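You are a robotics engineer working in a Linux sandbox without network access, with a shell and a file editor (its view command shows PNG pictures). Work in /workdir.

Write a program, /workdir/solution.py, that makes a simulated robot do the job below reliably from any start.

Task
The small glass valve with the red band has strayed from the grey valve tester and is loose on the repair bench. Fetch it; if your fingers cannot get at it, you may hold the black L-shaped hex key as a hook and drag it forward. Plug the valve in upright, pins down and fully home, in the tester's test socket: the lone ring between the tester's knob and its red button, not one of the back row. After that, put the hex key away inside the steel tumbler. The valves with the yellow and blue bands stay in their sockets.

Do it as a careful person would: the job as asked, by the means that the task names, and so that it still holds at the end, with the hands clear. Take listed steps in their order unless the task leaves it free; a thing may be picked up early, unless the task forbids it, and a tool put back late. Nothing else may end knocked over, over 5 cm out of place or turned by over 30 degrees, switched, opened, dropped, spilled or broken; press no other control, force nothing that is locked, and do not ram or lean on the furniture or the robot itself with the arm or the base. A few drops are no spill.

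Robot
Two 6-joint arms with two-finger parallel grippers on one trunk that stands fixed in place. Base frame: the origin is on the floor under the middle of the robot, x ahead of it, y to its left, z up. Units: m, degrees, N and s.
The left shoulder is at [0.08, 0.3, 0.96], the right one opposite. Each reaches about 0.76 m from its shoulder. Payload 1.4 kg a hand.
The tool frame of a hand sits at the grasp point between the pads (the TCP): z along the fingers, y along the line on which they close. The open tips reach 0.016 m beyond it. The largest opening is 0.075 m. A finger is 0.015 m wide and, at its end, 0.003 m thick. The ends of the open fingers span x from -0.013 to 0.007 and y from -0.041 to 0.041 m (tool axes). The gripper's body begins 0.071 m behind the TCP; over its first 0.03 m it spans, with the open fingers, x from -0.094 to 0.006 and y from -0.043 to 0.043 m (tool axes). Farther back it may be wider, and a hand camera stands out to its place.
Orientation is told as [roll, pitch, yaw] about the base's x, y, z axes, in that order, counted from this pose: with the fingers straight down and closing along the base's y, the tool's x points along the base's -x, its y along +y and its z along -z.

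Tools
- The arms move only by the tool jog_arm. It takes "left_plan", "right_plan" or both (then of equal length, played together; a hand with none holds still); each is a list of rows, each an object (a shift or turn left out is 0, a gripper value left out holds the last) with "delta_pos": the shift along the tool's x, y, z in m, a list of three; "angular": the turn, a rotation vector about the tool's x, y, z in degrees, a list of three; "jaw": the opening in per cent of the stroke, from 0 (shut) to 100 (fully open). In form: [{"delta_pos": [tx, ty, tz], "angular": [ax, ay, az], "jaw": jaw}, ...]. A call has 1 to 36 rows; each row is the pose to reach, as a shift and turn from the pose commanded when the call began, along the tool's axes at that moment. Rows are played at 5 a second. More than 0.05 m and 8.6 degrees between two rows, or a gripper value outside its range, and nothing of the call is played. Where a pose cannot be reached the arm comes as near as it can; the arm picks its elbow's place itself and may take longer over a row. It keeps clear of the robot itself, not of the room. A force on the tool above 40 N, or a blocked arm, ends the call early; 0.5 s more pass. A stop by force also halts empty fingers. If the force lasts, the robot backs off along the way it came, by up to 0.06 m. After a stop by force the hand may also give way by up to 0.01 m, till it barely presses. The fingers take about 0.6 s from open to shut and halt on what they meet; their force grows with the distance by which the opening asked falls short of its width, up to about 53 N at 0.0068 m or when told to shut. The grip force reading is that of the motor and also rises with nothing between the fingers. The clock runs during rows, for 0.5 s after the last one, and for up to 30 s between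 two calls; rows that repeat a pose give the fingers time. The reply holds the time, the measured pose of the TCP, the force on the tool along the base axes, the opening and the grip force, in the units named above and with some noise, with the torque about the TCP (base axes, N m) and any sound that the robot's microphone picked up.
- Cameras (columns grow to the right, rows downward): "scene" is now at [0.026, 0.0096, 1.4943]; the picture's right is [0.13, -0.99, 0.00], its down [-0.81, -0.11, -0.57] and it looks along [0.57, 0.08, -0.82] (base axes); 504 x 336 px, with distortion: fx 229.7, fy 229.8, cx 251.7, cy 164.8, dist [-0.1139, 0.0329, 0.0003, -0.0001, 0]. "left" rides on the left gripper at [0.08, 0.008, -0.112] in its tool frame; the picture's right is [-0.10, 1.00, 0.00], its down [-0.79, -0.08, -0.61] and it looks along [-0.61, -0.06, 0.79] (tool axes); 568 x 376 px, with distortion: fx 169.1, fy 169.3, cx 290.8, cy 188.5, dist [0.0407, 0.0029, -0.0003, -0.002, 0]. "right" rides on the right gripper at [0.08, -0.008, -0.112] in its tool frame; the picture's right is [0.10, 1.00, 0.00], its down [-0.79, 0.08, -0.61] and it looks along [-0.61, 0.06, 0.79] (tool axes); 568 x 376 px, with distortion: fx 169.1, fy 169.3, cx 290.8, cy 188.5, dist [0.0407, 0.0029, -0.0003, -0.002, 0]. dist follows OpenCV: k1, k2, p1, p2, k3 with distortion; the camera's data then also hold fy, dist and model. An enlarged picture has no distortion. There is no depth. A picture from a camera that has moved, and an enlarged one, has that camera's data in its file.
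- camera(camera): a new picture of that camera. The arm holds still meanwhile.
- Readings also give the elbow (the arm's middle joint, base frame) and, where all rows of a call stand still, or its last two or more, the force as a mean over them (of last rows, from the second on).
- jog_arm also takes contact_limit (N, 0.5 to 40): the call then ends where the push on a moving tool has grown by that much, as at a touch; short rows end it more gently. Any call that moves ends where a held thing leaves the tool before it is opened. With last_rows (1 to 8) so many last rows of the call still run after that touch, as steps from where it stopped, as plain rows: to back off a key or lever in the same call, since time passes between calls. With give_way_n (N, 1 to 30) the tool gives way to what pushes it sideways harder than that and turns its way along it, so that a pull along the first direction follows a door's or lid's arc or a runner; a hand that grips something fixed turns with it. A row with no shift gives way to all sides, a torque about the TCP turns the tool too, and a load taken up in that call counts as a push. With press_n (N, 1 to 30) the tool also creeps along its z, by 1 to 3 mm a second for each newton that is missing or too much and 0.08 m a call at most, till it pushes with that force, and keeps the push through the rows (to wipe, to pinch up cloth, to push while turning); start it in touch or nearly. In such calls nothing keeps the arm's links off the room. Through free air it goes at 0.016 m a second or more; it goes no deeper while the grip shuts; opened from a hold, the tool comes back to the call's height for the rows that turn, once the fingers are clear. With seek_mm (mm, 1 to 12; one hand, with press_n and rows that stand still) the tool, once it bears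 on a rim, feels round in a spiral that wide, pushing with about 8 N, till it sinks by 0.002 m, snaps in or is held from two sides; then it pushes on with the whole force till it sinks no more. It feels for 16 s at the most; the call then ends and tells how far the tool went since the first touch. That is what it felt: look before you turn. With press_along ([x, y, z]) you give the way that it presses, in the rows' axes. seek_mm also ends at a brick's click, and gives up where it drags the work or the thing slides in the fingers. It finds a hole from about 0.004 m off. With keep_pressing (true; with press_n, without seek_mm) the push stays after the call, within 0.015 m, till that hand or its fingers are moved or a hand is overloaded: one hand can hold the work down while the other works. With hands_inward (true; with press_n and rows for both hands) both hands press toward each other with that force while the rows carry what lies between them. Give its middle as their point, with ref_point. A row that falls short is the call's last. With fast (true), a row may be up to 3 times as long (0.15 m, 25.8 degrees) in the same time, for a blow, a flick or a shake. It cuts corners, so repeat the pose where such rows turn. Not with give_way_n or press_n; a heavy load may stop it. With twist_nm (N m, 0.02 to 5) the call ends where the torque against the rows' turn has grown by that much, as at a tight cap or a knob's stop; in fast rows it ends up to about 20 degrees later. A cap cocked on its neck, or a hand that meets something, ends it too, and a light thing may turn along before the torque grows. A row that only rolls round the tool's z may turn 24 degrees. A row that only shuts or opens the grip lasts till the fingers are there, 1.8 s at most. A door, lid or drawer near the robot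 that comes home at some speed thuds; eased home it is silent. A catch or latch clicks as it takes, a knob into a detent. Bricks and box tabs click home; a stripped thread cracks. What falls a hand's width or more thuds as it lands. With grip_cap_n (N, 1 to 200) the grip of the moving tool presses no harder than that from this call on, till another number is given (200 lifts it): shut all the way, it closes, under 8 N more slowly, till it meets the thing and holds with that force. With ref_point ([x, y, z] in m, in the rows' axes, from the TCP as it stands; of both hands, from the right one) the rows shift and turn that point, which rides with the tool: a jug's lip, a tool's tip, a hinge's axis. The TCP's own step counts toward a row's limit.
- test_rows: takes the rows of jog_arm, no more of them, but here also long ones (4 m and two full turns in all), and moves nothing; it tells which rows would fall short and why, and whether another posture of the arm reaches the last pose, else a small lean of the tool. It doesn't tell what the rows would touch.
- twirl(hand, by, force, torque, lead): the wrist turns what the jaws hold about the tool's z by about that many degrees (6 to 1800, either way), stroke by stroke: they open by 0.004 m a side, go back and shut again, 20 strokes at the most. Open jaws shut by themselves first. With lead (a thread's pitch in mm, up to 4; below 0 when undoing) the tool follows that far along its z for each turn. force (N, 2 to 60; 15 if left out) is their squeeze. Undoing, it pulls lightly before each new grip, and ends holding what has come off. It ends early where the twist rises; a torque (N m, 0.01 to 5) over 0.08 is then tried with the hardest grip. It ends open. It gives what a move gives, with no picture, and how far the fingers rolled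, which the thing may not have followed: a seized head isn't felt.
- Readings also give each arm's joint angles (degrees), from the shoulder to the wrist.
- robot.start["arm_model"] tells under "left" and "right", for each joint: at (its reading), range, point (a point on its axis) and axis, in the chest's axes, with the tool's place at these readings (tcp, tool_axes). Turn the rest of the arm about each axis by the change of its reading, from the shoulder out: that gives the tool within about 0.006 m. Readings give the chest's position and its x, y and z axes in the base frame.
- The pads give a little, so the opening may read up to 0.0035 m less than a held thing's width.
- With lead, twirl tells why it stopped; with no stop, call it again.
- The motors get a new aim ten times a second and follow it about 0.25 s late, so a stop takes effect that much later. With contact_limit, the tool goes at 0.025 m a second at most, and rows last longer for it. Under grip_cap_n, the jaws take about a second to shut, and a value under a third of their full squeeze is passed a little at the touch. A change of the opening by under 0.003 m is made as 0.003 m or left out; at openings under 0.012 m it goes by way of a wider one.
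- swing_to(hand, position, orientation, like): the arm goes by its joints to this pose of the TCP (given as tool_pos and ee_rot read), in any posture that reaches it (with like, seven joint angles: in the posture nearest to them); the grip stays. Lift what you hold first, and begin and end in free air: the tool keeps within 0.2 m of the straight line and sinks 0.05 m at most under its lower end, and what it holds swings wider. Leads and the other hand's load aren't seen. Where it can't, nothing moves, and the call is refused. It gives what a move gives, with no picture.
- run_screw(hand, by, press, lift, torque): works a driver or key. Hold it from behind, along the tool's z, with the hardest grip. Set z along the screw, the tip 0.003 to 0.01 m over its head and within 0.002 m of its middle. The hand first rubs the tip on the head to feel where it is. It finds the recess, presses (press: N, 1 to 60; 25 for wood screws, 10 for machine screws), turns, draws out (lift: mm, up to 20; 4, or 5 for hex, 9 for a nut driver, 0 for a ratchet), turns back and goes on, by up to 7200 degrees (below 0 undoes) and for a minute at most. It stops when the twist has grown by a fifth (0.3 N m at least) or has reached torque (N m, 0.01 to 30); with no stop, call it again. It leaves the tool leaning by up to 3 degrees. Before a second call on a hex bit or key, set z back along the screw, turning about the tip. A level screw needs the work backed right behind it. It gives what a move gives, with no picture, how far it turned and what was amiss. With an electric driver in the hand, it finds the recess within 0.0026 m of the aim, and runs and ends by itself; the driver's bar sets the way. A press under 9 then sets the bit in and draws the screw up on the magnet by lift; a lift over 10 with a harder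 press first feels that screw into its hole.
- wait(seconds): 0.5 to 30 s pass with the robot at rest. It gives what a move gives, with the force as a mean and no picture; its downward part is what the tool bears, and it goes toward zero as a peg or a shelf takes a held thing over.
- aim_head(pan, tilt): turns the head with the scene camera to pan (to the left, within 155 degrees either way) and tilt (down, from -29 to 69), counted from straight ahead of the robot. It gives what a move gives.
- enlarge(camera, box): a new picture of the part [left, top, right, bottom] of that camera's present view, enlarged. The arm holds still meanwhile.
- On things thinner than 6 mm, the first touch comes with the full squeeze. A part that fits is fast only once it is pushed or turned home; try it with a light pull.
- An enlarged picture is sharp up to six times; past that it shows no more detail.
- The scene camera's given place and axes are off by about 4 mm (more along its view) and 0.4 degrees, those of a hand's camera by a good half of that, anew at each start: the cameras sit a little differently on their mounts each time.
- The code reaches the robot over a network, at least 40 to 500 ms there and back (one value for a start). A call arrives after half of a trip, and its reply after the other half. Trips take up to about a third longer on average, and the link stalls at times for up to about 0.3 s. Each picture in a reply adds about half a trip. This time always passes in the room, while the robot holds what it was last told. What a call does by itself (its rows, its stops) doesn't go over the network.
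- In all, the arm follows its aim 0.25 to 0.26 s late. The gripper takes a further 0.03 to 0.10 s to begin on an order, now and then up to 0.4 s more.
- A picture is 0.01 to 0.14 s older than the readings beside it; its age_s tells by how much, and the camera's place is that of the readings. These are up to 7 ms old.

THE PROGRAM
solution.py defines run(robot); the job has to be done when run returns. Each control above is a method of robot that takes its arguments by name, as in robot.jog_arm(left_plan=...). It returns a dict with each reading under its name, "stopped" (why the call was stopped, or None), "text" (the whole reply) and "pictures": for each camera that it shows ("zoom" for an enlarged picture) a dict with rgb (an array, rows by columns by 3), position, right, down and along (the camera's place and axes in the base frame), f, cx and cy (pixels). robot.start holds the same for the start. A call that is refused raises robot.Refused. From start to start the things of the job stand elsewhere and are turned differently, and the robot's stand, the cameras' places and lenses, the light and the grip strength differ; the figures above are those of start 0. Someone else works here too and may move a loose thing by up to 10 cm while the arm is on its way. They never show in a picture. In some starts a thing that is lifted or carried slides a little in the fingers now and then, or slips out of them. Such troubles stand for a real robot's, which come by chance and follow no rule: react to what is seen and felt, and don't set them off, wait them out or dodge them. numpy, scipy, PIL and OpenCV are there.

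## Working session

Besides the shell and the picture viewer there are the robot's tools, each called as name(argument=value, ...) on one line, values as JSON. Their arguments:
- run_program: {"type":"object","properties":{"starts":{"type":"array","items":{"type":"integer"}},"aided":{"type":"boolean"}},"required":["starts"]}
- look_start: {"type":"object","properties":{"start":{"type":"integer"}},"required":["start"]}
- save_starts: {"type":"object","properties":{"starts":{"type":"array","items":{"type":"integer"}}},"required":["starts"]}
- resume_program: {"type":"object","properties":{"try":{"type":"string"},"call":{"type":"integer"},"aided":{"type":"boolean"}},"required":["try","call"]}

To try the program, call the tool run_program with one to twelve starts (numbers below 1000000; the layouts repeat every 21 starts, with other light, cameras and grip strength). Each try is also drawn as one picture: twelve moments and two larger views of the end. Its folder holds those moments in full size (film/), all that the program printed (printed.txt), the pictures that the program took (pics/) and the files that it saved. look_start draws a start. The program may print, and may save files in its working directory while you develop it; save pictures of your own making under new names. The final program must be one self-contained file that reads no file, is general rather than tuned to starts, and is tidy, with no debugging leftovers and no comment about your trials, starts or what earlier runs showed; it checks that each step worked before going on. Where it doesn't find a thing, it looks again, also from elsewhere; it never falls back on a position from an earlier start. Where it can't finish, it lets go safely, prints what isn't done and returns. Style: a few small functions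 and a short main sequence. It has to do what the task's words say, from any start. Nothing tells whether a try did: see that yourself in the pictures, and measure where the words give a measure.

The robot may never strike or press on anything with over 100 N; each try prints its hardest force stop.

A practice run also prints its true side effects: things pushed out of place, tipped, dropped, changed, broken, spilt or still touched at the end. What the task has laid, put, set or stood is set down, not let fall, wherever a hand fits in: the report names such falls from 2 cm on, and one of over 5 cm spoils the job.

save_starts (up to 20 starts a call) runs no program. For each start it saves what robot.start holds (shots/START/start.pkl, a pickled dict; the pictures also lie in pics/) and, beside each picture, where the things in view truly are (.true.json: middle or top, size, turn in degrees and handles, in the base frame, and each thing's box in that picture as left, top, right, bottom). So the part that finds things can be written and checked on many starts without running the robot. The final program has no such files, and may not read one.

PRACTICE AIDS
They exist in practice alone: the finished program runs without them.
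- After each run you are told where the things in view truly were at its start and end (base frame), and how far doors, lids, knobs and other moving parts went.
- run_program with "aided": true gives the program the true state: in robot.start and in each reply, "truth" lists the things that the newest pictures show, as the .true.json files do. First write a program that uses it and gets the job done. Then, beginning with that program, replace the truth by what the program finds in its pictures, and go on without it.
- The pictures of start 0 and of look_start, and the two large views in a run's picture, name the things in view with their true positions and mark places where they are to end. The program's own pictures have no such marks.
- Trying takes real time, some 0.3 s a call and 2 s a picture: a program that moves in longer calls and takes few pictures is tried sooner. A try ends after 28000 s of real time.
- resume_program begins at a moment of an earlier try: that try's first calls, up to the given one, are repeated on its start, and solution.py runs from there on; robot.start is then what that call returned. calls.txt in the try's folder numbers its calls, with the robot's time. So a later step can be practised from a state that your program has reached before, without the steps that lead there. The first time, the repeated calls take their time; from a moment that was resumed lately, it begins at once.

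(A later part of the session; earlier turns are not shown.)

```bash
cd /workdir && cat src/a_geom.py src/b_view.py
```

```text
"""Plug the stray valve into the tester's test socket, then put the hex key in the tumbler.

Places are given in the tester's frame: the origin is on the panel in the middle of the test
socket, x points to the tester's back, y to its left and z up. Units: m, degrees, N.
"""
from dataclasses import dataclass

import cv2
import numpy as np
from scipy.ndimage import map_coordinates
from scipy.spatial.transform import Rotation

X, Y, Z = np.eye(3)
BENCH = -0.070                      # the bench top lies this far under the tester's panel
STROKE = 0.075                      # the jaws' largest opening


class Trouble(Exception):
    """A step did not work."""


# ---------------------------------------------------------------- geometry

def pose(turn=(0, 0, 0), shift=(0, 0, 0)):
    """4x4 transforms from rotation vectors and shifts; both may be stacked."""
    turn, shift = np.broadcast_arrays(np.radians(turn), np.asarray(shift, float))
    out = np.zeros(turn.shape[:-1] + (4, 4))
    matrices = Rotation.from_rotvec(turn.reshape(-1, 3).copy()).as_matrix()
    out[..., :3, :3] = matrices.reshape(turn.shape + (3,))
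    out[..., :3, 3], out[..., 3, 3] = shift, 1
    return out


def frame(axes, origin):
    """The transform with these three axes and this origin."""
    return pose(Rotation.from_matrix(np.transpose(axes)).as_rotvec(degrees=True), origin)


def inverse(transform):
    return np.linalg.inv(transform)


def place(transform, points):
    """Points (n x 3) carried by a transform, or by each of a stack of them."""
    return points @ np.swapaxes(transform[..., :3, :3], -1, -2) + transform[..., None, :3, 3]


def gap(start, end):
    """Shift and rotation vector, along the outer axes, from one pose to another."""
    turn = end[..., :3, :3] @ np.swapaxes(start[..., :3, :3], -1, -2)
    vectors = Rotation.from_matrix(turn.reshape(-1, 3, 3)).as_rotvec(degrees=True)
    return np.concatenate([end[..., :3, 3] - start[..., :3, 3],
                           vectors.reshape(turn.shape[:-1])], -1)


def size(vectors):
    return np.linalg.norm(vectors, axis=-1)


def about(axis, angles):
    return pose(np.multiply.outer(angles, axis))


FINGERS_DOWN = about(Y, 180)


def pointing(position, heading, lean, roll=0):
    """Tool pose whose fingers lean from straight down toward a heading."""
    return (pose(shift=position) @ about(Z, heading) @ about(-Y, lean) @ FINGERS_DOWN
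            @ about(Z, roll))


def bearing(vector):
    return np.degrees(np.arctan2(vector[..., 1], vector[..., 0]))


def circle(count):
    angles = np.arange(count) * 2 * np.pi / count
    return np.c_[np.cos(angles), np.sin(angles), np.zeros(count)]


def grid(*values):
    """Every combination of the values, one to a row."""
    return np.stack(np.meshgrid(*values, indexing="ij"), -1).reshape(-1, len(values))


def linearised(function, values):
    """A function's flattened result, and its derivatives; it has to take stacked values."""
    results = function(values + 1e-5 * np.eye(len(values) + 1, len(values), -1))
    results = results.reshape(len(results), -1)
    return results[0], (results[1:] - results[0]).T / 1e-5


def estimate(model, measured, noise, mean, spread):
    """The likeliest values, given a prior (mean, covariance) and model(values) = measured.
    Returns them with their covariance and the worst misfit in standard deviations."""
    values, measured, noise = mean, np.ravel(measured), np.ravel(noise)
    for _ in range(4):
        expected, rates = linearised(model, values)
        gain = np.linalg.solve(rates @ spread @ rates.T + np.diag(noise ** 2), rates @ spread).T
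        values = mean + gain @ (measured - expected + rates @ (values - mean))
    off = values - mean
    worst = max(np.abs((measured - expected) / noise).max(), np.abs(off / np.sqrt(np.diag(spread))).max())
    return values, spread - gain @ rates @ spread, worst


# ---------------------------------------------------------------- pictures

RED = np.float32([1, -1.5, 0.5])


def camera_pose(picture):
    return frame([picture["right"], picture["down"], picture["along"]], picture["position"])


@dataclass
class View:
    """A picture with the pose of its camera."""
    picture: dict
    pose: np.ndarray

    def __post_init__(self):
        p = self.picture
        self.rgb = p["rgb"].astype(np.float32)
        self.eye = self.pose[:3, 3]
        self.lens = np.array([[p["f"], 0, p["cx"]], [0, p.get("fy", p["f"]), p["cy"]], [0, 0, 1]])
        self.distortion = np.array(p.get("dist", np.zeros(5)), float)

    def project(self, points, camera=None):
        """Pixels of points; those behind the camera land far outside the picture."""
        camera = self.pose if camera is None else camera
        local = place(inverse(camera), np.atleast_2d(points))
        flat = np.clip(local[..., :2] / np.maximum(local[..., 2:], 1e-6), -2.5, 2.5)
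        k1, k2, p1, p2, _ = self.distortion
        r2, tangential = (flat ** 2).sum(-1, keepdims=True), np.array([p2, p1])
        flat = flat * (1 + k1 * r2 + k2 * r2 ** 2 + 2 * (flat @ tangential)[..., None])
        return (flat + r2 * tangential) * np.diag(self.lens)[:2] + self.lens[:2, 2]

    def on_level(self, pixels, height):
        """Where the rays through the pixels meet a level plane."""
        pixels = np.array(pixels, float).reshape(-1, 1, 2)
        flat = cv2.undistortPoints(pixels, self.lens, self.distortion)[:, 0]
        rays = np.c_[flat, np.ones(len(flat))] @ self.pose[:3, :3].T
        return self.eye + rays * ((height - self.eye[2]) / rays[:, 2:])

    def shows(self, pixels):
        return ((pixels > 3) & (pixels < np.array(self.rgb.shape[1::-1]) - 4)).all(-1)

    def brightness(self):
        return np.log(self.rgb[..., 0] + 15)

    def redness(self):
        """About 0.7 on red things, about 0 on grey and on brown ones."""
        return np.log(self.rgb + 8) @ RED

    def at(self, image, points):
        """Values of an image of this view where it shows these points; nan where it doesn't."""
        pixels = self.project(points.reshape(-1, 3))
        return map_coordinates(image, pixels.T[::-1], order=1, cval=np.nan).reshape(points.shape[:-1])


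class Camera:
    """One of the robot's cameras; locate(picture) tells where it truly was."""

    def __init__(self, robot, name, locate):
        self.robot, self.name, self.locate = robot, name, locate
        self.whole = None

    def look(self):
        picture = self.robot.camera(camera=self.name)["pictures"][self.name]
        self.whole = View(picture, self.locate(picture))
        return self.whole

    def zoom(self, point, width):
        """A new picture, from where the last look was taken, of about this width round a point."""
        whole = View(self.whole.picture, self.locate(self.whole.picture))
        full = np.array(whole.rgb.shape[1::-1])
        part = width * whole.lens[0, 0] / size(point - whole.eye) / full[0]
        half = full / 2 * np.clip(part, 1 / 6, 0.8)
        middle = np.clip(whole.project(point)[0], half, full - half)
        reply = self.robot.enlarge(camera=self.name, box=np.r_[middle - half, middle + half].tolist())
        return View(reply["pictures"]["zoom"], self.locate(reply["pictures"]["zoom"]))


def sample(image, pixels):
    """Values of an image at pixels (m x n x 2)."""
    return cv2.remap(image, pixels.astype(np.float32), None, cv2.INTER_CUBIC)


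def slopes(image, blur=0.8):
    smooth = cv2.GaussianBlur(image, (0, 0), blur)
    return np.stack([cv2.Scharr(smooth, -1, 1, 0), cv2.Scharr(smooth, -1, 0, 1)], -1) / 32


def blobs(mask):
    """Middles and areas of the patches in a mask."""
    _, _, stats, middles = cv2.connectedComponentsWithStats(mask.astype(np.uint8))
    return middles[1:], stats[1:, cv2.CC_STAT_AREA]


def outline_in(view, points, tangents, camera=None):
    """Pixels, normals toward the bright side, and weights of an outline's points."""
    pixels = view.project(points, camera)
    along = view.project(points + 1e-4 * tangents, camera) - pixels
    length = size(along) + 1e-12
    return pixels, along[:, ::-1] * [1, -1] / length[:, None], length / length.sum()


def match_outline(slope, pixels, normals, weights, reach):
    """The shift that lays an outline on the picture's edges, and the share of it that fits."""
    shift = np.zeros(2)
    for span, step in ((reach, max(1, reach / 60)), (2, 0.25), (0.25, 0.0625)):
        steps = np.arange(-span, span + 1e-6, step)
        shifts = shift + grid(steps, steps)
        found = sample(slope, pixels + shifts[:, None])
        strength, across = size(found), (found * normals).sum(-1)
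        best = np.argmax((across * np.abs(across) / (strength + 0.02) ** 1.5) @ weights)
        shift = shifts[best]
    return shift, ((across[best] > 0.8 * strength[best]) & (strength[best] > 0.03)) @ weights


# ---------------------------------------------------------------- the tester

def disc(radius):
    return radius * circle(24), circle(24)


def oblong(half_x, half_y):
    normals = np.repeat([X, Y, -X, -Y], 8, axis=0)
    along = np.cross(Z, normals) * np.tile(np.linspace(-0.85, 0.85, 8), 4)[:, None]
    return (normals + along) * [half_x, half_y, 0], normals


# A mark is its middle and its outlines: (shape, height of its near edge, of its far edge,
# +1 if bright inside or -1 if dark).
RING = [(disc(0.0129), 0.0005, 0.002, 1), (disc(0.009), 0.0025, 0.001, -1)]
MARKS = {"meter": ([0.105, -0.0995, 0], [(oblong(0.0245, 0.0425), 0.002, -0.0005, 1)]),
         "button": ([-0.005, -0.09, 0], [(disc(0.0098), 0.001, 0.007, 1)]),
         "knob": ([0, 0.095, 0], [(disc(0.0095), 0.019, 0.019, 1)]),
         "socket": ([0, 0, 0], RING),
         "spare": ([0.115, 0.12, 0], RING)}


def mark_outline(name, eye):
    middle, outlines = MARKS[name]
    points, tangents = [], []
    for (edge, normals), near, far, sign in outlines:
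        facing = ((eye - middle - edge) * normals).sum(1) > 0
        points.append(middle + edge + np.outer(np.where(facing, near, far), Z))
        tangents.append(sign * np.cross(Z, normals))
    return np.vstack(points), np.vstack(tangents)


def register(view, camera, mean, spread):
    """Correct an estimate (mean, covariance) so that the tester's marks fall where the picture
    shows them; camera(values) is the camera's pose. Also returns the names of the marks seen."""
    slope, values, doubt, seen, worst = slopes(view.brightness()), mean, spread, {}, 0

    def pixels_of(points):
        return lambda values: view.project(points, camera(values))

    for name in 2 * list(MARKS):
        at = camera(values)
        points, tangents = mark_outline(name, at[:3, 3])
        middle = points.mean(0)
        pixel, rates = linearised(pixels_of(middle), values)
        if not view.shows(pixel):
            continue
        reach = min(80, 3 + 3 * np.sqrt(np.linalg.eigvalsh(rates @ doubt @ rates.T)[1]))
        shift, share = match_outline(slope, *outline_in(view, points, tangents, at), reach)
        if share > 0.7:
            noise = 0.3 + 0.0002 * view.lens[0, 0] / size(middle - at[:3, 3])
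            seen[name] = middle, pixel + shift, [noise] * 2
            middles, pixels, noises = map(np.array, zip(*seen.values()))
            values, doubt, worst = estimate(pixels_of(middles), pixels, noises, mean, spread)
    return (values, doubt, list(seen)) if worst < 4 else (mean, spread, [])


def guess_tester(view):
    """Rough pose of the tester: a red button with a bright meter and knob on a dark panel."""
    spots, areas = blobs(view.redness() > 0.4)
    spots = spots[(areas > 2) & (areas < 120)]
    if not len(spots):
        return None
    meter = grid([0.09, 0.105, 0.12], [-0.13, -0.1, -0.07], [0])
    panel = np.r_[grid([-0.04, 0.04], [-0.21, -0.14, -0.04, 0.04, 0.13], [0]),
                  grid([0.08, 0.13], [-0.19, -0.17, -0.03], [0])]
    probes = np.r_[meter, [[0, 0.095, 0.019]], panel]
    buttons = np.vstack([view.on_level(spots, z) for z in np.arange(0.75, 1.05, 0.02)])
    poses = (pose(shift=buttons)[:, None] @ about(Z, np.arange(-120, 120, 2))
             @ pose(shift=[0.005, 0.09, -0.006])).reshape(-1, 4, 4)
    light = view.at(view.brightness(), place(poses, probes))
    scores = light[:, :9].mean(1) + 0.5 * light[:, 9] - 1.5 * np.maximum(light[:, 10:], 3.5).mean(1)
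    scores = np.nan_to_num(scores - light[:, 10:].std(1), nan=-99)
    return poses[np.argmax(scores)]


def locate_tester(view, rough):
    """The tester's pose from its marks, or None if they are not there."""
    def camera(values):
        return pose(values[..., :1] * Z, values[..., 1:]) @ inverse(rough) @ view.pose

    values, _, seen = register(view, camera, np.zeros(4), np.diag([2, 0.01, 0.01, 0.015]) ** 2)
    return view.pose @ inverse(camera(values)) if len(seen) >= 4 else None
```

```bash
cd /workdir && cat src/c_arm.py
```

```text
# ---------------------------------------------------------------- the arms

SHOULDER_DOWN = np.eye(6)[1]        # this joint alone lowers the hand nearly straight


class Chain:
    """An arm's kinematics as its readings tell them, in the base frame."""
    JOINTS = [0, 1, 3, 4, 5, 6]

    def __init__(self, start, side):
        model, chest = start["arm_model"][side], np.array(start["chest position"])
        self.home, limits, points, axes = (np.array(model[key], float)[self.JOINTS]
                                           for key in ("at", "range", "point", "axis"))
        self.low, self.high = limits.T
        self.points, self.axes = points + chest, axes / size(axes)[:, None]
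        self.tool = frame(model["tool_axes"], model["tcp"] + chest)
        self.twists = np.zeros((6, 4, 4))
        self.twists[:, :3, :3] = np.cross(np.eye(3), self.axes[:, None])
        self.twists[:, :3, 3] = np.cross(self.points, self.axes)
        self.leftward = np.sign(axes[0, 2])

    def links(self, joints):
        """How each link is displaced from where it was at the start."""
        angles = np.radians(joints - self.home)[..., None, None]
        links = np.eye(4) + np.sin(angles) * self.twists + (1 - np.cos(angles)) * (self.twists @ self.twists)
        for joint in range(1, 6):
            links[..., joint, :, :] = links[..., joint - 1, :, :] @ links[..., joint, :, :]
        return links

    def forward(self, joints):
        return self.links(joints)[..., 5, :, :] @ self.tool

    def solve(self, goals, seed=None):
        """Joint angles for one or many tool poses, and whether they reach them."""
        joints = np.zeros(goals.shape[:-2] + (6,)) + ([0, 40, 80, 30, 90, 0] if seed is None else seed)
        if seed is None:
            joints[..., 0] = self.leftward * bearing(goals[..., :3, 3] - self.points[0])
        for _ in range(25):
            links = self.links(joints)
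            at = links[..., 5, :, :] @ self.tool
            error = gap(at, goals) * np.repeat([1000, 3], 3)
            if np.abs(error).max(initial=0) < 0.01:
                break
            axes = (links[..., :3, :3] @ self.axes[..., None])[..., 0]
            levers = at[..., None, :3, 3] - place(links, self.points[:, None])[..., 0, :]
            rates = np.concatenate([np.radians(1000 * np.cross(axes, levers)), 3 * axes], -1)
            normal = rates @ np.swapaxes(rates, -1, -2) + 0.02 * np.eye(6)
            step = np.linalg.solve(normal, rates @ error[..., None])[..., 0]
            step *= 25 / np.maximum(np.abs(step).max(-1, keepdims=True), 25)
            joints = np.clip(joints + step, self.low + [0, 0, 20, 0, 0, 0], self.high)
        return joints, size(error) < 0.5

    def leeway(self, joints):
        """Degrees to the nearest joint limit; a nearly straight elbow counts as one."""
        return np.minimum(joints - self.low - [0, 0, 25, 0, 0, 0], self.high - joints).min(-1)


class Arm:
    """One arm, with an estimate of how its true pose differs from its readings."""
    # Joint offsets, turn and shift of the shoulder, turn and shift of the camera on its mount.
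    DOUBT = np.r_[[4] * 6, [1.5] * 3, [0.02] * 3, [0.25] * 3, [0.0025] * 3]
    DRIFT = np.r_[[0.05] * 6, [0.02] * 3, [0.0003] * 3, [0] * 6]
    WIGGLE = np.outer(np.linspace(2, 0, 16) * (-1) ** np.arange(16), [0.3, 1, -1, -0.7, 0.45, 0.4])

    def __init__(self, robot, side):
        self.robot, self.side, self.chain = robot, side, Chain(robot.start, side)
        self.errors, self.spread = np.zeros(18), np.diag(self.DOUBT ** 2)
        self.base, self.calibrated, self.sounds = np.eye(4), False, ""
        self.camera = Camera(robot, side, lambda picture: self.camera_at(picture, self.errors))
        self.mount = inverse(self.chain.tool) @ camera_pose(robot.start["pictures"][side])
        self.load = np.zeros((0, 3))                # points of what it holds, in the tool's frame
        self.read(robot.start)
        self.commanded = self.joints

    def read(self, reply):
        def reading(name):
            return np.array(reply[f"{self.side}_{name}"])

        turn = Rotation.from_euler("xyz", reading("ee_rot"), degrees=True).as_rotvec(degrees=True)
        told = pose(turn, reading("tool_pos")) @ FINGERS_DOWN
        self.joints = self.chain.solve(told, reading("joint angles")[Chain.JOINTS])[0]
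        self.opening, self.stopped = float(reading("gripper_width")), reply["stopped"]
        self.sounds += f" {reply.get('heard', '')}"

    def mounting(self, errors):
        shoulder = self.chain.points[0]
        return self.base @ pose(errors[..., 6:9], shoulder + errors[..., 9:12]) @ pose(shift=-shoulder)

    def shoulder(self):
        return place(self.base, self.chain.points[:1])[0]

    def tool(self, joints=None, errors=None):
        """True pose of the tool in the tester's frame."""
        joints = self.joints if joints is None else joints
        errors = self.errors if errors is None else errors
        return self.mounting(errors) @ self.chain.forward(joints + errors[..., :6])

    def solve(self, goals, seed=None):
        """Readings at which the tool truly has these poses, and whether they can be reached."""
        joints, reached = self.chain.solve(inverse(self.mounting(self.errors)) @ goals, seed)
        joints = joints - self.errors[:6]
        return joints, reached & (self.chain.leeway(joints) > 2)

    def reach(self, goal, seed=None):
        joints, reached = self.solve(goal, seed)
        if not np.all(reached):
            raise Trouble(f"the {self.side} arm does not reach")
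        return joints

    def camera_at(self, picture, errors):
        on_hand = inverse(self.chain.forward(self.joints)) @ camera_pose(picture)
        return self.tool(errors=errors) @ on_hand @ pose(errors[..., 12:15], errors[..., 15:])

    def correct(self, view):
        """Refine the estimate by the tester's marks in a fresh view; returns the view, corrected."""
        self.errors, self.spread, self.marks_seen = register(
            view, lambda errors: self.camera_at(view.picture, errors),
            self.errors, self.spread + np.diag(self.DRIFT ** 2))
        return View(view.picture, self.camera.locate(view.picture))

    def look(self):
        return self.correct(self.camera.look())

    def play(self, path, jaw=None, **options):
        """Command these joint angles one after the other."""
        steps = gap(np.eye(4), inverse(self.chain.forward(self.commanded)) @ self.chain.forward(np.array(path)))
        rows = [{"delta_pos": step[:3].tolist(), "angular": step[3:].tolist()} for step in steps]
        if jaw is not None:
            rows[0]["jaw"] = 100 * jaw / STROKE
        self.read(self.robot.jog_arm(**{self.side + "_plan": rows}, **options))
        self.commanded, stopped = path[-1], self.stopped
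        if stopped or "press_n" in options:
            self.swing(self.joints)
        if stopped:
            raise Trouble(f"the {self.side} arm stopped: {stopped}")

    def swing(self, joints):
        goal = self.chain.forward(joints)
        angles = Rotation.from_matrix((goal @ FINGERS_DOWN)[:3, :3]).as_euler("xyz", degrees=True)
        self.read(self.robot.swing_to(hand=self.side, position=goal[:3, 3].tolist(),
                                      orientation=angles.tolist(), like=np.insert(joints, 2, 0).tolist()))
        self.commanded = joints

    def go(self, *stations, pace=0.03):
        """Move straight, joint-wise, through these angles, by about this distance a row."""
        path = [self.commanded]
        for station in stations:
            tools = self.chain.forward(np.linspace(path[-1], station, 9))
            steps = gap(tools[:-1], tools[1:])
            rows = 8 * max(size(steps[:, :3]).max() / pace, size(steps[:, 3:]).max() / 7)
            path += list(np.linspace(path[-1], station, int(rows + 0.99) + 1)[1:])
        path.append(path[-1])
        for first in range(1, len(path), 30):
            self.play(path[first:first + 30])

    def settle(self, joints):
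        """Come to rest at these angles: a small, fading wiggle works the joints' friction off."""
        if np.abs(joints - self.commanded).max() > 1.5:
            self.go(joints, pace=0.012)
        self.play([joints, *(joints + self.WIGGLE)])

    def set_jaws(self, opening):
        self.play([self.commanded] * 4, jaw=opening)

    def press(self, force, **options):
        """Press straight down with this force, then stop pressing."""
        down = inverse(self.tool())[:3, :3] @ -Z
        self.play([self.commanded] * 15, press_n=force, press_along=down.tolist(), **options)
```

```bash
cd /workdir && cat src/d_find.py src/e_plan.py
```

```text
# ---------------------------------------------------------------- finding the loose things
# The valve's frame has its origin at the pins' tips and z toward its top. The key's frame has
# its origin in the bend, z along the long arm and the short arm along y.

VALVE_RADIUS, BAND = 0.0107, np.array([0.0098, 0.0168])
KEY_LONG, KEY_SHORT, KEY_HALF = 0.092, 0.033, 0.0025
TUMBLER_RADIUS, TUMBLER_RIM, TUMBLER_FLOOR = 0.0375, BENCH + 0.087, BENCH + 0.005
WORK_AREA = np.array([[-0.19, -0.45], [0.19, 0.55]])


def lying(position, heading, flip=0):
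    """Pose of a thing whose z lies level toward a heading; its x points down unless flipped."""
    return pose(shift=position) @ about(Z, heading) @ about(Y, 90) @ about(Z, flip)


def in_work_area(points):
    return ((points[..., :2] > WORK_AREA[0]) & (points[..., :2] < WORK_AREA[1])).all(-1)


def on_tester(points, margin=0.0):
    return (np.abs(points[..., :2] - [0.05, -0.04]) < np.array([0.11, 0.2]) + margin).all(-1)


def bench_cells(height, step):
    cells = grid(*(np.arange(low, high, step) for low, high in WORK_AREA.T), [height])
    return cells[~on_tester(cells)]


def band_outline(eye):
    """The red band's outline as seen from a point, in the valve's frame."""
    edge = np.degrees(np.arccos(min(1, VALVE_RADIUS / size(eye[:2]))))
    arc = about(Z, bearing(eye) + edge * np.linspace(-0.8, 0.8, 10))[:, :3, 0]
    sides = about(Z, bearing(eye) + edge * np.repeat([1, -1], 6))[:, :3, 0]
    heights = np.r_[np.repeat(BAND, 10), np.tile(np.linspace(*BAND, 10)[2:-2], 2)]
    tangents = np.r_[np.cross(Z, arc), np.cross(arc, Z), np.outer(np.repeat([1, -1], 6), Z)]
    return VALVE_RADIUS * np.r_[arc, arc, sides] + np.outer(heights, Z), tangents


def trace_band(view, start, doubt):
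    """Fit the valve's pose to the red band's edges. doubt: how far the band may be turned about,
    and shifted along, the axes of start. Returns the pose and the share of edges that fit."""
    middle = pose(shift=BAND.mean() * Z)
    radius = VALVE_RADIUS * view.lens[0, 0] / size((start @ middle)[:3, 3] - view.eye)
    slope, values = slopes(view.rgb @ RED, max(0.8, radius / 30)), np.zeros(6)

    def valve(values):
        return start @ middle @ pose(values[..., :3], values[..., 3:]) @ inverse(middle)

    for reach in np.maximum(radius * np.array([0.4, 0.3, 0.2, 0.12, 0.08, 0.05]), 1.5):
        at = valve(values)
        points, tangents = band_outline(place(inverse(at), view.eye[None])[0])
        pixels, normals, _ = outline_in(view, place(at, points), tangents @ at[:3, :3].T)
        steps = np.linspace(-reach, reach, 41)
        found = sample(slope, pixels[:, None] + steps[:, None] * normals[:, None])
        across = (found * normals[:, None]).sum(-1)
        peak, offsets = across.max(1), steps[across.argmax(1)]
        good = (peak > max(0.8, 0.2 * np.percentile(peak, 70))) & (np.abs(offsets) < reach)
        if good.sum() < 8:
            return at, 0
        values, _, _ = estimate(
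            lambda values: (view.project(place(valve(values), points)) * normals).sum(-1)[..., good],
            ((pixels * normals).sum(-1) + offsets)[good], 0.3 + 0.2 * np.abs(offsets[good]),
            np.zeros(6), np.diag(doubt) ** 2)
    return valve(values), (good & (np.abs(offsets) < 0.5 + radius / 25)).mean()


def red_spots(view):
    """Middles and areas of the red patches."""
    strength = cv2.GaussianBlur(view.rgb @ RED, (0, 0), 0.8)
    spots, areas = blobs((cv2.GaussianBlur(view.redness(), (0, 0), 1) > 0.4) & (strength > 8))
    return spots[areas > 8], areas[areas > 8]


def spot_valve(camera, view):
    """The valve, standing or lying on the bench or on the tester, by its red band; or None."""
    for pixel, area in zip(*red_spots(view)):
        level = 0 if on_tester(view.on_level(pixel, 0.012)[0]) else BENCH
        spot = view.on_level(pixel, level + 0.013)[0]
        area_there = area * (size(spot - view.eye) / view.lens[0, 0]) ** 2
        if (spot[2] < view.eye[2] and in_work_area(spot) and 2e-5 < area_there < 8e-4
                and size(spot - MARKS["button"][0]) > 0.025):
            valve, share = fit_valve(camera.zoom(spot, 0.15), spot, level)
            if share > 0.7:
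                return valve
    return None


def nearest_red(view, point):
    """The pixel in the middle of the band-sized red patch that lies nearest to a point."""
    spots, areas = red_spots(view)
    spots = spots[areas * (size(point - view.eye) / view.lens[0, 0]) ** 2 > 4e-5]
    return spots[np.argmin(size(spots - view.project(point)))] if len(spots) else None


def fit_valve(view, spot, level):
    """Pose of a valve whose band shows near a spot, and the share of the band's edges that fit."""
    pixel = nearest_red(view, spot)
    if pixel is None:
        return None, 0
    away = (spot - view.eye) / size(spot - view.eye)
    upright = view.on_level(pixel, level + BAND.mean())[0] + 0.008 * away * [1, 1, 0] / size(away[:2])
    flat = view.on_level(pixel, level + 1.6 * VALVE_RADIUS)[0] * [1, 1, 0] + (level + VALVE_RADIUS) * Z
    starts = [(pose(shift=upright), [0.5, 0.5, 0.01, 0.004, 0.004, 0.001])]
    starts += [(lying(flat, heading), [20, 2, 0.01, 0.001, 0.004, 0.004]) for heading in range(0, 180, 30)]
    valve, share = max((trace_band(view, start @ pose(shift=-BAND.mean() * Z), doubt) for start, doubt in starts),
                       key=lambda fit: fit[1])
    if valve[2, 2] > 0.7:
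        return pose(shift=valve[:3, 3] * [1, 1, 0] + level * Z), share
    ends = valve @ pose([[0, 0, 0], [180, 0, 0]], [[0, 0, 0], [0, 0, BAND.sum()]])
    probes = grid([0], [-0.017, 0, 0.017], np.linspace(0.032, 0.052, 8))
    one, glass, other = np.split(view.at(view.brightness(), place(ends, probes)), 3, -1)
    return ends[np.argmax(np.nan_to_num(np.minimum(abs(glass - one), abs(glass - other))).sum(-1))], share


def key_score(view, light, keys):
    """How much darker than the bench beside and beyond it every stretch of these keys looks."""
    line = np.r_[np.outer(np.linspace(0.012, KEY_LONG - 0.004, 9), Z),
                 np.outer(np.linspace(0.012, KEY_SHORT - 0.004, 3), Y)]
    beside = 0.0075 * np.repeat([Y, Z], [9, 3], axis=0)
    beyond = np.array([(KEY_LONG + 0.006) * Z, (KEY_SHORT + 0.006) * Y, -0.008 * Z, -0.008 * Y])
    values = view.at(light, place(keys, np.r_[line, line + beside, line - beside, beyond]))
    middle, one, other, ends = np.split(values, [12, 24, 36], -1)
    stretches = (np.minimum(one, other) - middle).reshape(-1, 4, 3).mean(-1)
    parts = np.clip(np.c_[stretches, ends - middle[:, [8, 11, 0, 9]]], -0.2, 0.6)
    return np.nan_to_num(parts.min(-1) + parts[:, :4].mean(-1))


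def polish(score, best, turns, steps):
    """Nudge a pose along the bench, and about the vertical, toward a higher score."""
    for turn, step in zip(turns, steps):
        nudges = grid(*[np.arange(-3, 4) * step] * 2, np.unique(np.arange(-2, 3) * turn))
        here = best[:3, 3]
        poses = pose(nudges[:, 2:] * Z, here + nudges * [1, 1, 0]) @ pose(shift=-here) @ best
        scores = score(poses)
        best = poses[np.argmax(scores)]
    return best, scores.max()


def spot_key(view):
    """The key as a thin dark L on the bench, with a score."""
    light, cells = cv2.GaussianBlur(view.brightness(), (0, 0), 0.7), bench_cells(BENCH + KEY_HALF, 0.003)
    around = view.at(light, cells[:, None] + 0.009 * circle(8))
    ridge = np.nan_to_num(np.minimum(around[:, :4], around[:, 4:]).max(1) - view.at(light, cells))
    cells = cells[np.argsort(-ridge)[:min(600, 1 + (ridge > 0.2).sum())]]
    headings, flips = grid(np.arange(0, 360, 6), [0, 180]).T
    keys = (lying(cells[:, None], headings, flips) @ pose(shift=-0.012 * Z)).reshape(-1, 4, 4)
    rough = keys[np.argsort(-key_score(view, light, keys))[:4]]
    return max((polish(lambda keys: key_score(view, light, keys), key, (2, 0.7), (0.0015, 0.0005))
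                for key in rough), key=lambda found: found[1])


def spot_tumbler(view):
    """The tumbler as a shiny ring round a dark inside, with a score."""
    light = cv2.GaussianBlur(view.brightness(), (0, 0), 0.7)
    probes = np.vstack([radius * circle(20) for radius in (0.029, 0.035, 0.041)])

    def score(poses):
        inside, rim, outside = np.split(view.at(light, place(poses, probes)), 3, -1)
        steps = np.clip(rim - inside, -0.3, 0.6) + 0.5 * np.clip(rim - outside, -0.1, 0.4)
        return np.nan_to_num(steps).mean(-1)

    poses = pose(shift=bench_cells(TUMBLER_RIM, 0.003))
    return polish(score, poses[np.argmax(score(poses))], (0, 0), (0.001, 0.0003))


# ---------------------------------------------------------------- planning

def block(middle, half=(0, 0), radius=0.0, top=0.0, hollow=-1.0):
    """An upright obstacle: a box with rounded edges, or a tube if it has a hollow radius."""
    return [*middle[:2], *half, radius, top, hollow]


TESTER = [block((0, 0), (9, 9), top=BENCH),
          block((0.05, -0.04), (0.11, 0.2)),
          block(MARKS["knob"][0], radius=0.016, top=0.02),
          block((-0.003, -0.145), (0.004, 0.055), 0.012, 0.012),                # buttons and switch
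          block((0.115, 0.045), (0, 0.025), 0.013, 0.062)]                      # the other valves
# Only the strip of bench in front of the tester is taken to be bare: low gear may stand beside
# the tester, tall gear farther off.
LOW_GEAR = [block((0.46, 0), (0.5, 9), top=BENCH + 0.048)]
TALL_GEAR = [block((0.7, 0), (0.5, 9), top=0.15), block((0.4, -0.8), (0.48, 0.47), top=0.07),
             block((0.4, -1.02), (0.5, 0.47), top=0.18)]


def clearance(points, blocks):
    """The least distance of a set of points (the last axis but one) from the obstacles."""
    least = np.inf
    for x, y, half_x, half_y, radius, top, hollow in blocks:
        out = np.abs(points[..., :2] - [x, y]) - [half_x, half_y]
        across = size(np.maximum(out, 0)) + np.minimum(out.max(-1), 0)
        beside = np.maximum(across - radius, hollow - across) if hollow > 0 else across - radius
        least = np.minimum(least, np.maximum(beside, points[..., 2] - top).min(-1, initial=np.inf))
    return least


def finger_points(opening):
    tip = grid([-0.013, 0.007], opening / 2 + np.array([0, 0.003]), [0.016])
    root = grid([-0.085, 0], opening / 2 + np.array([0, 0.03]), [-0.071])
    finger = np.linspace(tip, root, 7)
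    return np.concatenate([finger, finger * [1, -1, 1]], 1)


def hand_clearance(arm, tools, opening, blocks):
    """How far the hand and its camera stay from the obstacles; the fingertips are left out."""
    body = grid(np.linspace(-0.094, 0.006, 4), np.linspace(-0.045, 0.045, 4), [-0.071, -0.1])
    wrist = np.vstack([0.035 * circle(6) + [-0.044, 0, z] for z in (-0.14, -0.19)])
    camera = place(arm.mount, grid([-0.014, 0.014], [-0.014, 0.014], [-0.026, 0]))
    stalk = np.linspace(camera.mean(0), [-0.02, 0, -0.14], 5)
    fingers = finger_points(opening)
    bulk = place(tools, np.r_[body, wrist, camera, stalk, fingers[3:].reshape(-1, 3)])
    slim = place(tools, fingers[1:3].reshape(-1, 3))
    return np.minimum(clearance(bulk, blocks + LOW_GEAR + TALL_GEAR), clearance(slim, blocks))


def rate(arm, tools, opening, blocks):
    """Joint angles for tool poses, and a merit for room and ease; -inf for impossible ones."""
    room = np.minimum(hand_clearance(arm, tools, opening, blocks),
                      hand_clearance(arm, pose(shift=0.04 * Z) @ tools, opening, blocks))
    wrists = place(tools, np.array([[-0.044, 0, -0.167]]))[:, 0]
    likely = (room > 0.002) & (size(wrists - arm.shoulder()) < 0.64)
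    joints, merit = np.zeros((len(tools), 6)), np.full(len(tools), -np.inf)
    if likely.any():
        joints[likely], reached = arm.solve(tools[likely])
        ease = -20 / np.maximum(arm.chain.leeway(joints[likely]), 2) - np.abs(joints[likely, 4] - 90) / 60
        merit[likely] = np.where(reached, ease - 0.02 / np.minimum(room[likely], 0.025), -np.inf)
    return joints, merit


@dataclass
class Plan:
    arm: Arm
    grip: np.ndarray                # the tool's pose in the thing's frame
    target: np.ndarray              # the pose that the thing is taken to
    merit: float


def plan_with(arm, thing, at, targets, blocks):
    """The best way for one arm to take a thing from where it is to one of the targets, which
    come as poses and merits."""
    grips, grip_merits = thing.grips(at)
    merits = grip_merits + rate(arm, at @ grips, thing.gape, blocks)[1]
    best = Plan(arm, None, None, -np.inf)
    for index in np.argsort(-merits)[:80]:
        if merits[index] + targets[1].max() <= best.merit:
            break
        totals = merits[index] + targets[1] + rate(arm, targets[0] @ grips[index], thing.gape, blocks)[1]
        if totals.max() > best.merit:
            best = Plan(arm, grips[index], targets[0][np.argmax(totals)], totals.max())
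    return best


def route(arm, goal, blocks):
    """Stations on a way to these joint angles that keeps the hand and its load well clear."""
    lifts = grid(*[np.arange(0, 33, 4)] * 2)
    lifts = lifts[np.argsort(lifts.sum(1), kind="stable")]
    starts, ends = (end - lift[:, None] * SHOULDER_DOWN for end, lift in zip((arm.commanded, goal), lifts.T))
    tools = arm.tool(np.linspace(starts, ends, 16))
    tips = place(tools, np.r_[finger_points(arm.opening)[0], arm.load])
    room = np.minimum(hand_clearance(arm, tools, arm.opening, blocks),
                      clearance(tips, blocks + LOW_GEAR + TALL_GEAR)).min(0)
    room[np.minimum(arm.chain.leeway(starts), arm.chain.leeway(ends)) < 0] = -1
    best = np.argmax(np.minimum(room, 0.03))
    return starts[best], ends[best], goal


def lookouts(arm):
    """Joint angles high over the bench from which the hand's camera looks down at it."""
    x, y, z, turn, lean, roll = grid([-0.2, -0.12, -0.04, 0.04], np.arange(-0.3, 0.5, 0.09), [0.14, 0.19],
                                     [-25, 0, 25], [0, 22, 44], [-35, 0, 35]).T
    points = np.c_[x, y, z]
    joints, reached = arm.solve(pointing(points, bearing(points - arm.shoulder()) + turn, lean, roll))
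    return joints[reached & (arm.chain.leeway(joints) > 8)]


def in_sight(arm, joints, points):
    """Which of the points the hand's camera would see, past its own fingers, from these angles."""
    local = place(inverse(arm.tool(joints) @ arm.mount), points)
    across, down = np.moveaxis(local[..., :2] / np.maximum(local[..., 2:], 1e-6), -1, 0)
    return (np.abs(across) < 1.4) & (-0.95 < down) & (down < np.abs(across) / 3 - 0.15) & (size(local) < 0.45)


def spread_out(features, first, count):
    """Indices of rows that differ most from each other, beginning with the one nearest to first."""
    chosen = [np.argmin(size(features - first))] if len(features) else []
    while len(chosen) < min(count, len(features)):
        chosen.append(np.argmax(size(features[:, None] - features[chosen]).min(1)))
    return chosen
```

```bash
cd /workdir && cat dev/build.sh dev/hook.py dev/dl.py dev/res.py dev/e0.py dev/e3.py dev/e4.py dev/e5.py dev/mont.py dev/t5.py dev/t6.py
```

```text
#!/bin/bash
# build.sh [experiment.py]: concatenates src/ (plus dev hook and experiment) into solution.py
cd /workdir
if [ -n "$1" ]; then cat src/[a-z]_*.py dev/hook.py "$1" > solution.py; else cat src/[a-z]_*.py > solution.py; fi
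python3 -m py_compile solution.py

# ---- dev only
import pickle, time
np.set_printoptions(precision=2,suppress=True,linewidth=220)
class Spy:
    def __init__(s,r): s.r=r;s.log=[];s.start=r.start;s.Refused=r.Refused;s.notes=[];s.truth=r.start.get('truth')
    def __getattr__(s,n):
        def f(**k):
            r=getattr(s.r,n)(**k);s.log.append((n,k,r));s.last=r
            if r.get('truth'): s.truth=r['truth']
            return r
        return f
    def keep(s,tag,**k): s.notes.append((tag,len(s.log),k))
    def save(s): pickle.dump((s.start,s.log,s.notes),open('log.pkl','wb'))
def run(robot):
    spy=Spy(robot)
    try: experiment(spy)
    finally: spy.save()
import sys,pickle,json,glob,time,os
sys.path.insert(0,'/workdir/dev')
for f in sorted(glob.glob('/workdir/src/[a-z]_*.py')): exec(open(f).read())
from mont import mont
np.set_printoptions(precision=2,suppress=True,linewidth=200)
def dots(v,sets,k=1,gain=1,crop=None):
    im=np.clip(255*(v.rgb[...,::-1]/255*gain)**.7,0,255).astype(np.uint8);im=cv2.resize(im,None,fx=k,fy=k,interpolation=cv2.INTER_CUBIC)
    for P,c in sets:
        for u in (v.project(P)+.5)*k-.5: cv2.circle(im,tuple((np.clip(u,-1e4,1e4)*8).astype(int).tolist()),8,c,-1,cv2.LINE_AA,3)
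    if crop is not None:
        u=(v.project(crop[0])[0]*k).astype(int);w=crop[1];h=int(w*.662);im=cv2.copyMakeBorder(im,w,w,w,w,0);u=np.clip(u,0,np.array(im.shape[1::-1])-2*w)+w;im=im[u[1]-h:u[1]+h,u[0]-w:u[0]+w]
    return im
exec(open('/workdir/dev/e0.py').read())
E2=np.eye(6)[1]
def stash(robot,name,arms,**k):
    pickle.dump((robot.start,[{f:getattr(a,f) for f in('errors','spread','base','commanded','joints')} for a in arms],k),open(f'/workdir/dev/{name}.pkl','wb'));print('stash at call',len(robot.log))
def unstash(robot,name):
    st,ds,k=pickle.load(open(f'/workdir/dev/{name}.pkl','rb'));robot.start=st
    arms=[Arm(robot,s) for s in('left','right')]
    for a,d in zip(arms,ds): a.__dict__.update(d)
    return arms,k
def truevalve(robot):
    return [(t['centre'],t['tilt']) for t in robot.truth or [] if t['name']=='banded valve' and abs(t['centre'][0]-.741)>.003]
def setup(robot):
    arms=[Arm(robot,s) for s in('left','right')]
    pan=robot.start['head pan, tilt'][0]
    for a,sg in zip(arms,(1,-1)):
        up=pose(shift=[0,0,.16])@a.chain.forward(a.joints)
        a.play(np.linspace(a.joints,a.chain.solve(up,a.joints)[0],7)[1:])
        head=sg*max(sg*pan+60,30)
        a.swing(np.array([a.chain.leftward*head,-30,120,30,90,0.]))
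    p=robot.camera(camera='scene')['pictures']['scene'];v=View(p,camera_pose(p));g=guess_tester(v)
    z=enlarged(robot,'scene',v,place(g,np.array([[.05,0,0]]))[0],4);T=locate_tester(View(z,camera_pose(z)),g)
    print('tester',g[:3,3]*1e3,T[:3,3]*1e3,bearing(T[:3,0]))
    for a in arms: a.base=inverse(T)
    return arms
def calibrate(robot,a):
    sh=place(a.base,a.chain.shoulder[None])[0]
    for P,dh,lean,roll in (([-.1,.05,.16],0,25,0),([-.06,.0,.14],25,50,35),([-.12,.12,.12],-25,30,-35),([-.1,.1,.16],-30,5,40),([-.03,.05,.13],0,55,0),([-.08,0,.12],20,45,-40)):
        P=np.array(P)*[1,1 if a.side=='left' else -1,1];q,ok=a.solve(pointing(P,bearing(P-sh)+dh,lean,roll))
        if not ok: print('unreach');continue
        a.swing(q);a.play([q]);t=time.time();seen=a.correct(a.look())
        print(seen,a.errors[:9],a.errors[9:12]*1e3,a.errors[12:15],a.errors[15:]*1e3,'%.2f'%(time.time()-t))
exec(open('/workdir/dev/res.py').read())
E2=np.eye(6)[1]
def show(a,t): T=a.tool();print(t,T[:3,3]*1e3,'lag',a.commanded-a.joints,'F',a.force,'w',a.opening,a.stopped)
def side(robot,R,X,k=4):
    v=R.look();return enlarged(robot,R.side,v,np.array(X),k)
def experiment(robot):
    L,R=setup(robot);calibrate(robot,L);a=L
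    sh=place(a.base,a.chain.shoulder[None])[0];P=np.array([.074,.26,BENCH+.046])
    for lean in range(30,60,2):
        G=pointing(P,bearing(P-sh),lean);q,ok=a.solve(G)
        if ok and q[2]>36: break
    print('lean',lean,q)
    a.swing(q-12*E2);a.play([q-12*E2],jaw=70);print(a.correct(a.look()))
    q=a.solve(G)[0];a.play(np.linspace(a.commanded,q-5*E2,4)[1:]);a.settle(q-5*E2);v=a.look();print(a.correct(v));enlarged(robot,'left',v,P,3)
    q=a.solve(G)[0];a.settle(q-5*E2);show(a,'above')
    a.play(np.linspace(q-5*E2,q,7)[1:]);show(a,'down')
    for i in range(3):
        if q[1]-a.joints[1]>.15: a.play([a.commanded+E2*(q[1]-a.joints[1])]*2);show(a,'more')
    v=a.look();enlarged(robot,'left',v,P,3)
    a.play([a.commanded]*4,jaw=0,grip_cap_n=30);show(a,'shut');print(robot.last['left_grip_force'])
    G=a.tool();held=inverse(G)@pose(shift=[.074,.26,BENCH])
    a.play(np.linspace(a.commanded,q-12*E2,12)[1:]);show(a,'lift')
    v=a.look();enlarged(robot,'left',v,(a.tool()@held)[:3,3]+.03*Z,3.5);enlarged(robot,'left',v,(a.tool()@held)[:3,3]+.01*Z,6)
    best=None
    for dh in range(-40,41,5):
        h=bearing(-sh)+dh-bearing(G[:3,2]);T=pose(h*Z,[0,0,0])@inverse(held);qs,ok=a.solve(T)
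        if ok and(best is None or qs[2]>best[0][2]):best=qs,T,dh
    qs,T,dh=best;print('socket',qs,dh)
    a.swing(qs-12*E2);a.play([a.commanded]);print(a.correct(a.look()));qs=a.solve(T)[0]
    a.play(np.linspace(a.commanded,qs-2.2*E2,8)[1:]);a.settle(qs-2.2*E2);show(a,'hover')
    v=a.look();print(a.correct(v));z=enlarged(robot,'left',v,[0,0,.03],3.5);print(a.correct(a.view(z)));show(a,'hover')
    calib=np.array([-.1,-.2,.12]);R.swing(R.solve(pointing(calib,70,50))[0]);R.play([R.commanded]);print(R.correct(R.look()),R.errors)
    side(robot,R,[0,0,.03],6)
    rv=R.look();a.read(robot.wait(seconds=.5))
    stash(robot,'hover1',[L,R],held=held,rv=rv.picture)
    qs=a.solve(T)[0];a.settle(qs-1.2*E2)
    def foot(t): F=a.tool()@held;print(t,'foot',F[:3,3]*1e3,'ax',np.degrees(F[:2,2]),'lag',a.commanded-a.joints,'F',a.force,a.stopped)
    foot('h');enlarged(robot,'right',rv,[0,0,.02],6);print(truevalve(robot))
    for i in range(14):
        a.play([a.commanded+E2*(.5 if i<8 else 1.5)]*2);foot(i)
        if i%2: enlarged(robot,'right',rv,[0,0,.02],6);print(truevalve(robot),robot.log[-2][2]['text'].split('head pan')[1][20:])
exec(open('/workdir/dev/res.py').read())
def experiment(robot):
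    (a,R),k=unstash(robot,'hover1');held=k['held'];rv=R.view(k['rv'])
    def foot(t,look=False):
        F=a.tool()@held;r=robot.last
        if look: enlarged(robot,'right',rv,[0,0,.02],6)
        print(t,'foot',F[:3,3]*1e3,'ax',np.degrees(F[:2,2]),'lag',a.commanded-a.joints,'F',a.force,r['left_wrist_torque'],a.stopped,r.get('heard'),truevalve(robot) if look else '')
    a.play([a.commanded]*3,jaw=0,grip_cap_n=200);print(robot.last['left_grip_force'],a.opening)
    T=a.tool();T=pose(shift=-(T@held)[:3,3]+[0,0,.008])@pose(np.cross((T@held)[:3,2],Z)*57.3*0)@T
    F=a.tool()@held;T=pose(bearing(F[:3,0])*Z,[0,0,.008])@inverse(held)
    q=a.solve(T)[0];a.settle(q-.4*E2);foot('h',1)
    down=(inverse(a.chain.forward(a.commanded))[:3,:3]@inverse(a.mounting(a.errors))[:3,:3]@-Z).tolist()
    down=(inverse(a.tool())[:3,:3]@-Z).tolist()
    for n in (6,25):
        a.play([a.commanded]*15,press_n=n,press_along=down);foot('press',1);print(robot.log[-2][2]['text'].split('head pan')[1][20:],robot.log[-2][2]['text'][:200].split('t:')[0])
    a.swing(a.joints);foot('swing',1)
    q=a.joints.copy()
    for j,d in((1,4),(2,4),(3,4),(3,8),(4,5),(0,2)):
        for s in(1,-1):
            if j in(1,2) and s<0: continue
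            a.play([q+s*d*np.eye(6)[j]/2]+[q+s*d*np.eye(6)[j]]*6);foot((j,s*d));a.play([q+s*d*np.eye(6)[j]/2,q])
    foot('end',1)
exec(open('/workdir/dev/res.py').read())
def experiment(robot):
    (a,R),k=unstash(robot,'hover1');held=k['held'];rv=R.view(k['rv'])
    def foot(t,look=False):
        F=a.tool()@held;r=robot.last
        if look: enlarged(robot,'right',rv,[0,0,.02],6)
        print(t,'%.0f'%r['t'],'foot',F[:3,3]*1e3,'ax',np.degrees(F[:2,2]),'F',a.force,a.stopped,r.get('heard'),truevalve(robot) if look else '')
    a.play([a.commanded]*3,jaw=0,grip_cap_n=200)
    h=bearing((a.tool()@held)[:3,0])
    for seek,off in((0,(2,0)),(0,(0,-3)),(0,(-2.5,0)),(4,(0,0)),(4,(3,0)),(4,(0,-4)),(5,(-3,2))):
        T=pose(h*Z,[off[0]/1e3,off[1]/1e3-.001,.010])@inverse(held)
        q=a.solve(T)[0];a.swing(q-.4*E2);a.settle(q-.4*E2);foot(f'== {seek} {off}',1)
        down=(inverse(a.tool())[:3,:3]@-Z).tolist()
        a.play([a.commanded]*15,press_n=20 if seek else 6,press_along=down,**({'seek_mm':seek} if seek else {}));t=robot.last['text'];foot('press',1);print('   ',t.split('head pan')[1][20:].strip(),t.split('t:')[0])
        a.swing(a.joints)
        if seek:
            up=(inverse(a.tool())[:3,:3]@Z).tolist();a.play([a.commanded]*6,press_n=22,press_along=up);foot('pull');a.swing(a.joints)
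        a.play([a.commanded-2*E2,a.commanded-3*E2])
import cv2,glob,numpy as np,sys
def mont(fs,out='/workdir/dev/v.png',cols=2,w=852):
    ims=[]
    for f in fs:
        im=cv2.imread(f) if isinstance(f,str) else f
        im=cv2.resize(im,(w,int(w*0.662)),interpolation=cv2.INTER_CUBIC if w>im.shape[1] else cv2.INTER_AREA)
        if isinstance(f,str): cv2.putText(im,f.split('/')[-1][:-4],(5,20),0,0.6,(0,255,255),1)
        ims.append(im)
    while len(ims)%cols: ims.append(ims[0]*0)
    cv2.imwrite(out,np.vstack([np.hstack(ims[k:k+cols]) for k in range(0,len(ims),cols)]))
if __name__=='__main__':
    d=sys.argv[1]; fs=[]
    for a in sys.argv[4:]: fs+=sorted(glob.glob(f'/workdir/runs/{d}*/pics/{int(a):03d}_*.png'))
    mont(fs,cols=int(sys.argv[2]),w=int(sys.argv[3]))
exec(open('/workdir/dev/dl.py').read())
for s in sorted(int(x) for x in os.listdir('/workdir/shots')):
    st=pickle.load(open(f'/workdir/shots/{s}/start.pkl','rb'));p=st['pictures']['scene']
    v=View(p,camera_pose(p));g=guess_tester(v);T=locate_tester(v,g);T=g if T is None else T
    tr={x['name']:x for x in json.load(open(f'/workdir/shots/{s}/pics/000_scene.true.json'))['things']}
    v=View(p,inverse(T)@camera_pose(p));t=time.time();K,ks=spot_key(v);t1=time.time();U,us=spot_tumbler(v)
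    kc=place(T@K,np.array([[0,.015,.046]]))[0];uc=(T@U)[:3,3]
    print(s,'key %.2f'%ks,'hex key' in tr and (kc-tr['hex key']['centre'])*1e3,'tum %.2f'%us,'steel tumbler' in tr and (uc-tr['steel tumbler']['centre']-.043*Z)*1e3,'%.1f %.1f'%(t1-t,time.time()-t1))
exec(open('/workdir/dev/dl.py').read())
import re
print(open('/workdir/dev/tab.py').read()[:0])
for s in sorted(int(x) for x in os.listdir('/workdir/shots')):
    T={}
    for c in ['scene','left','right']:
        for t in json.load(open(f'/workdir/shots/{s}/pics/000_{c}.true.json'))['things']:
            if t['name']!='banded valve' or t['centre'][2]<.9: T[t['name']]=t
    V=T['banded valve'];yaw=V['yaw'];S=pose(yaw*Z,V['centre'])@pose(shift=[-.074,-.26,.037]);I=inverse(S)
    f=lambda p:(place(I,np.array([p]))[0,:2]*1e3).round()
    k=T.get('hex key');u=T.get('steel tumbler')
    print(s,'key',k and (f(k['centre']),k['yaw']-yaw,f(k['handles'][0])),'tum',u and f(u['centre']),'sh',f([.06,.3,0]),f([.06,-.3,0]))
```

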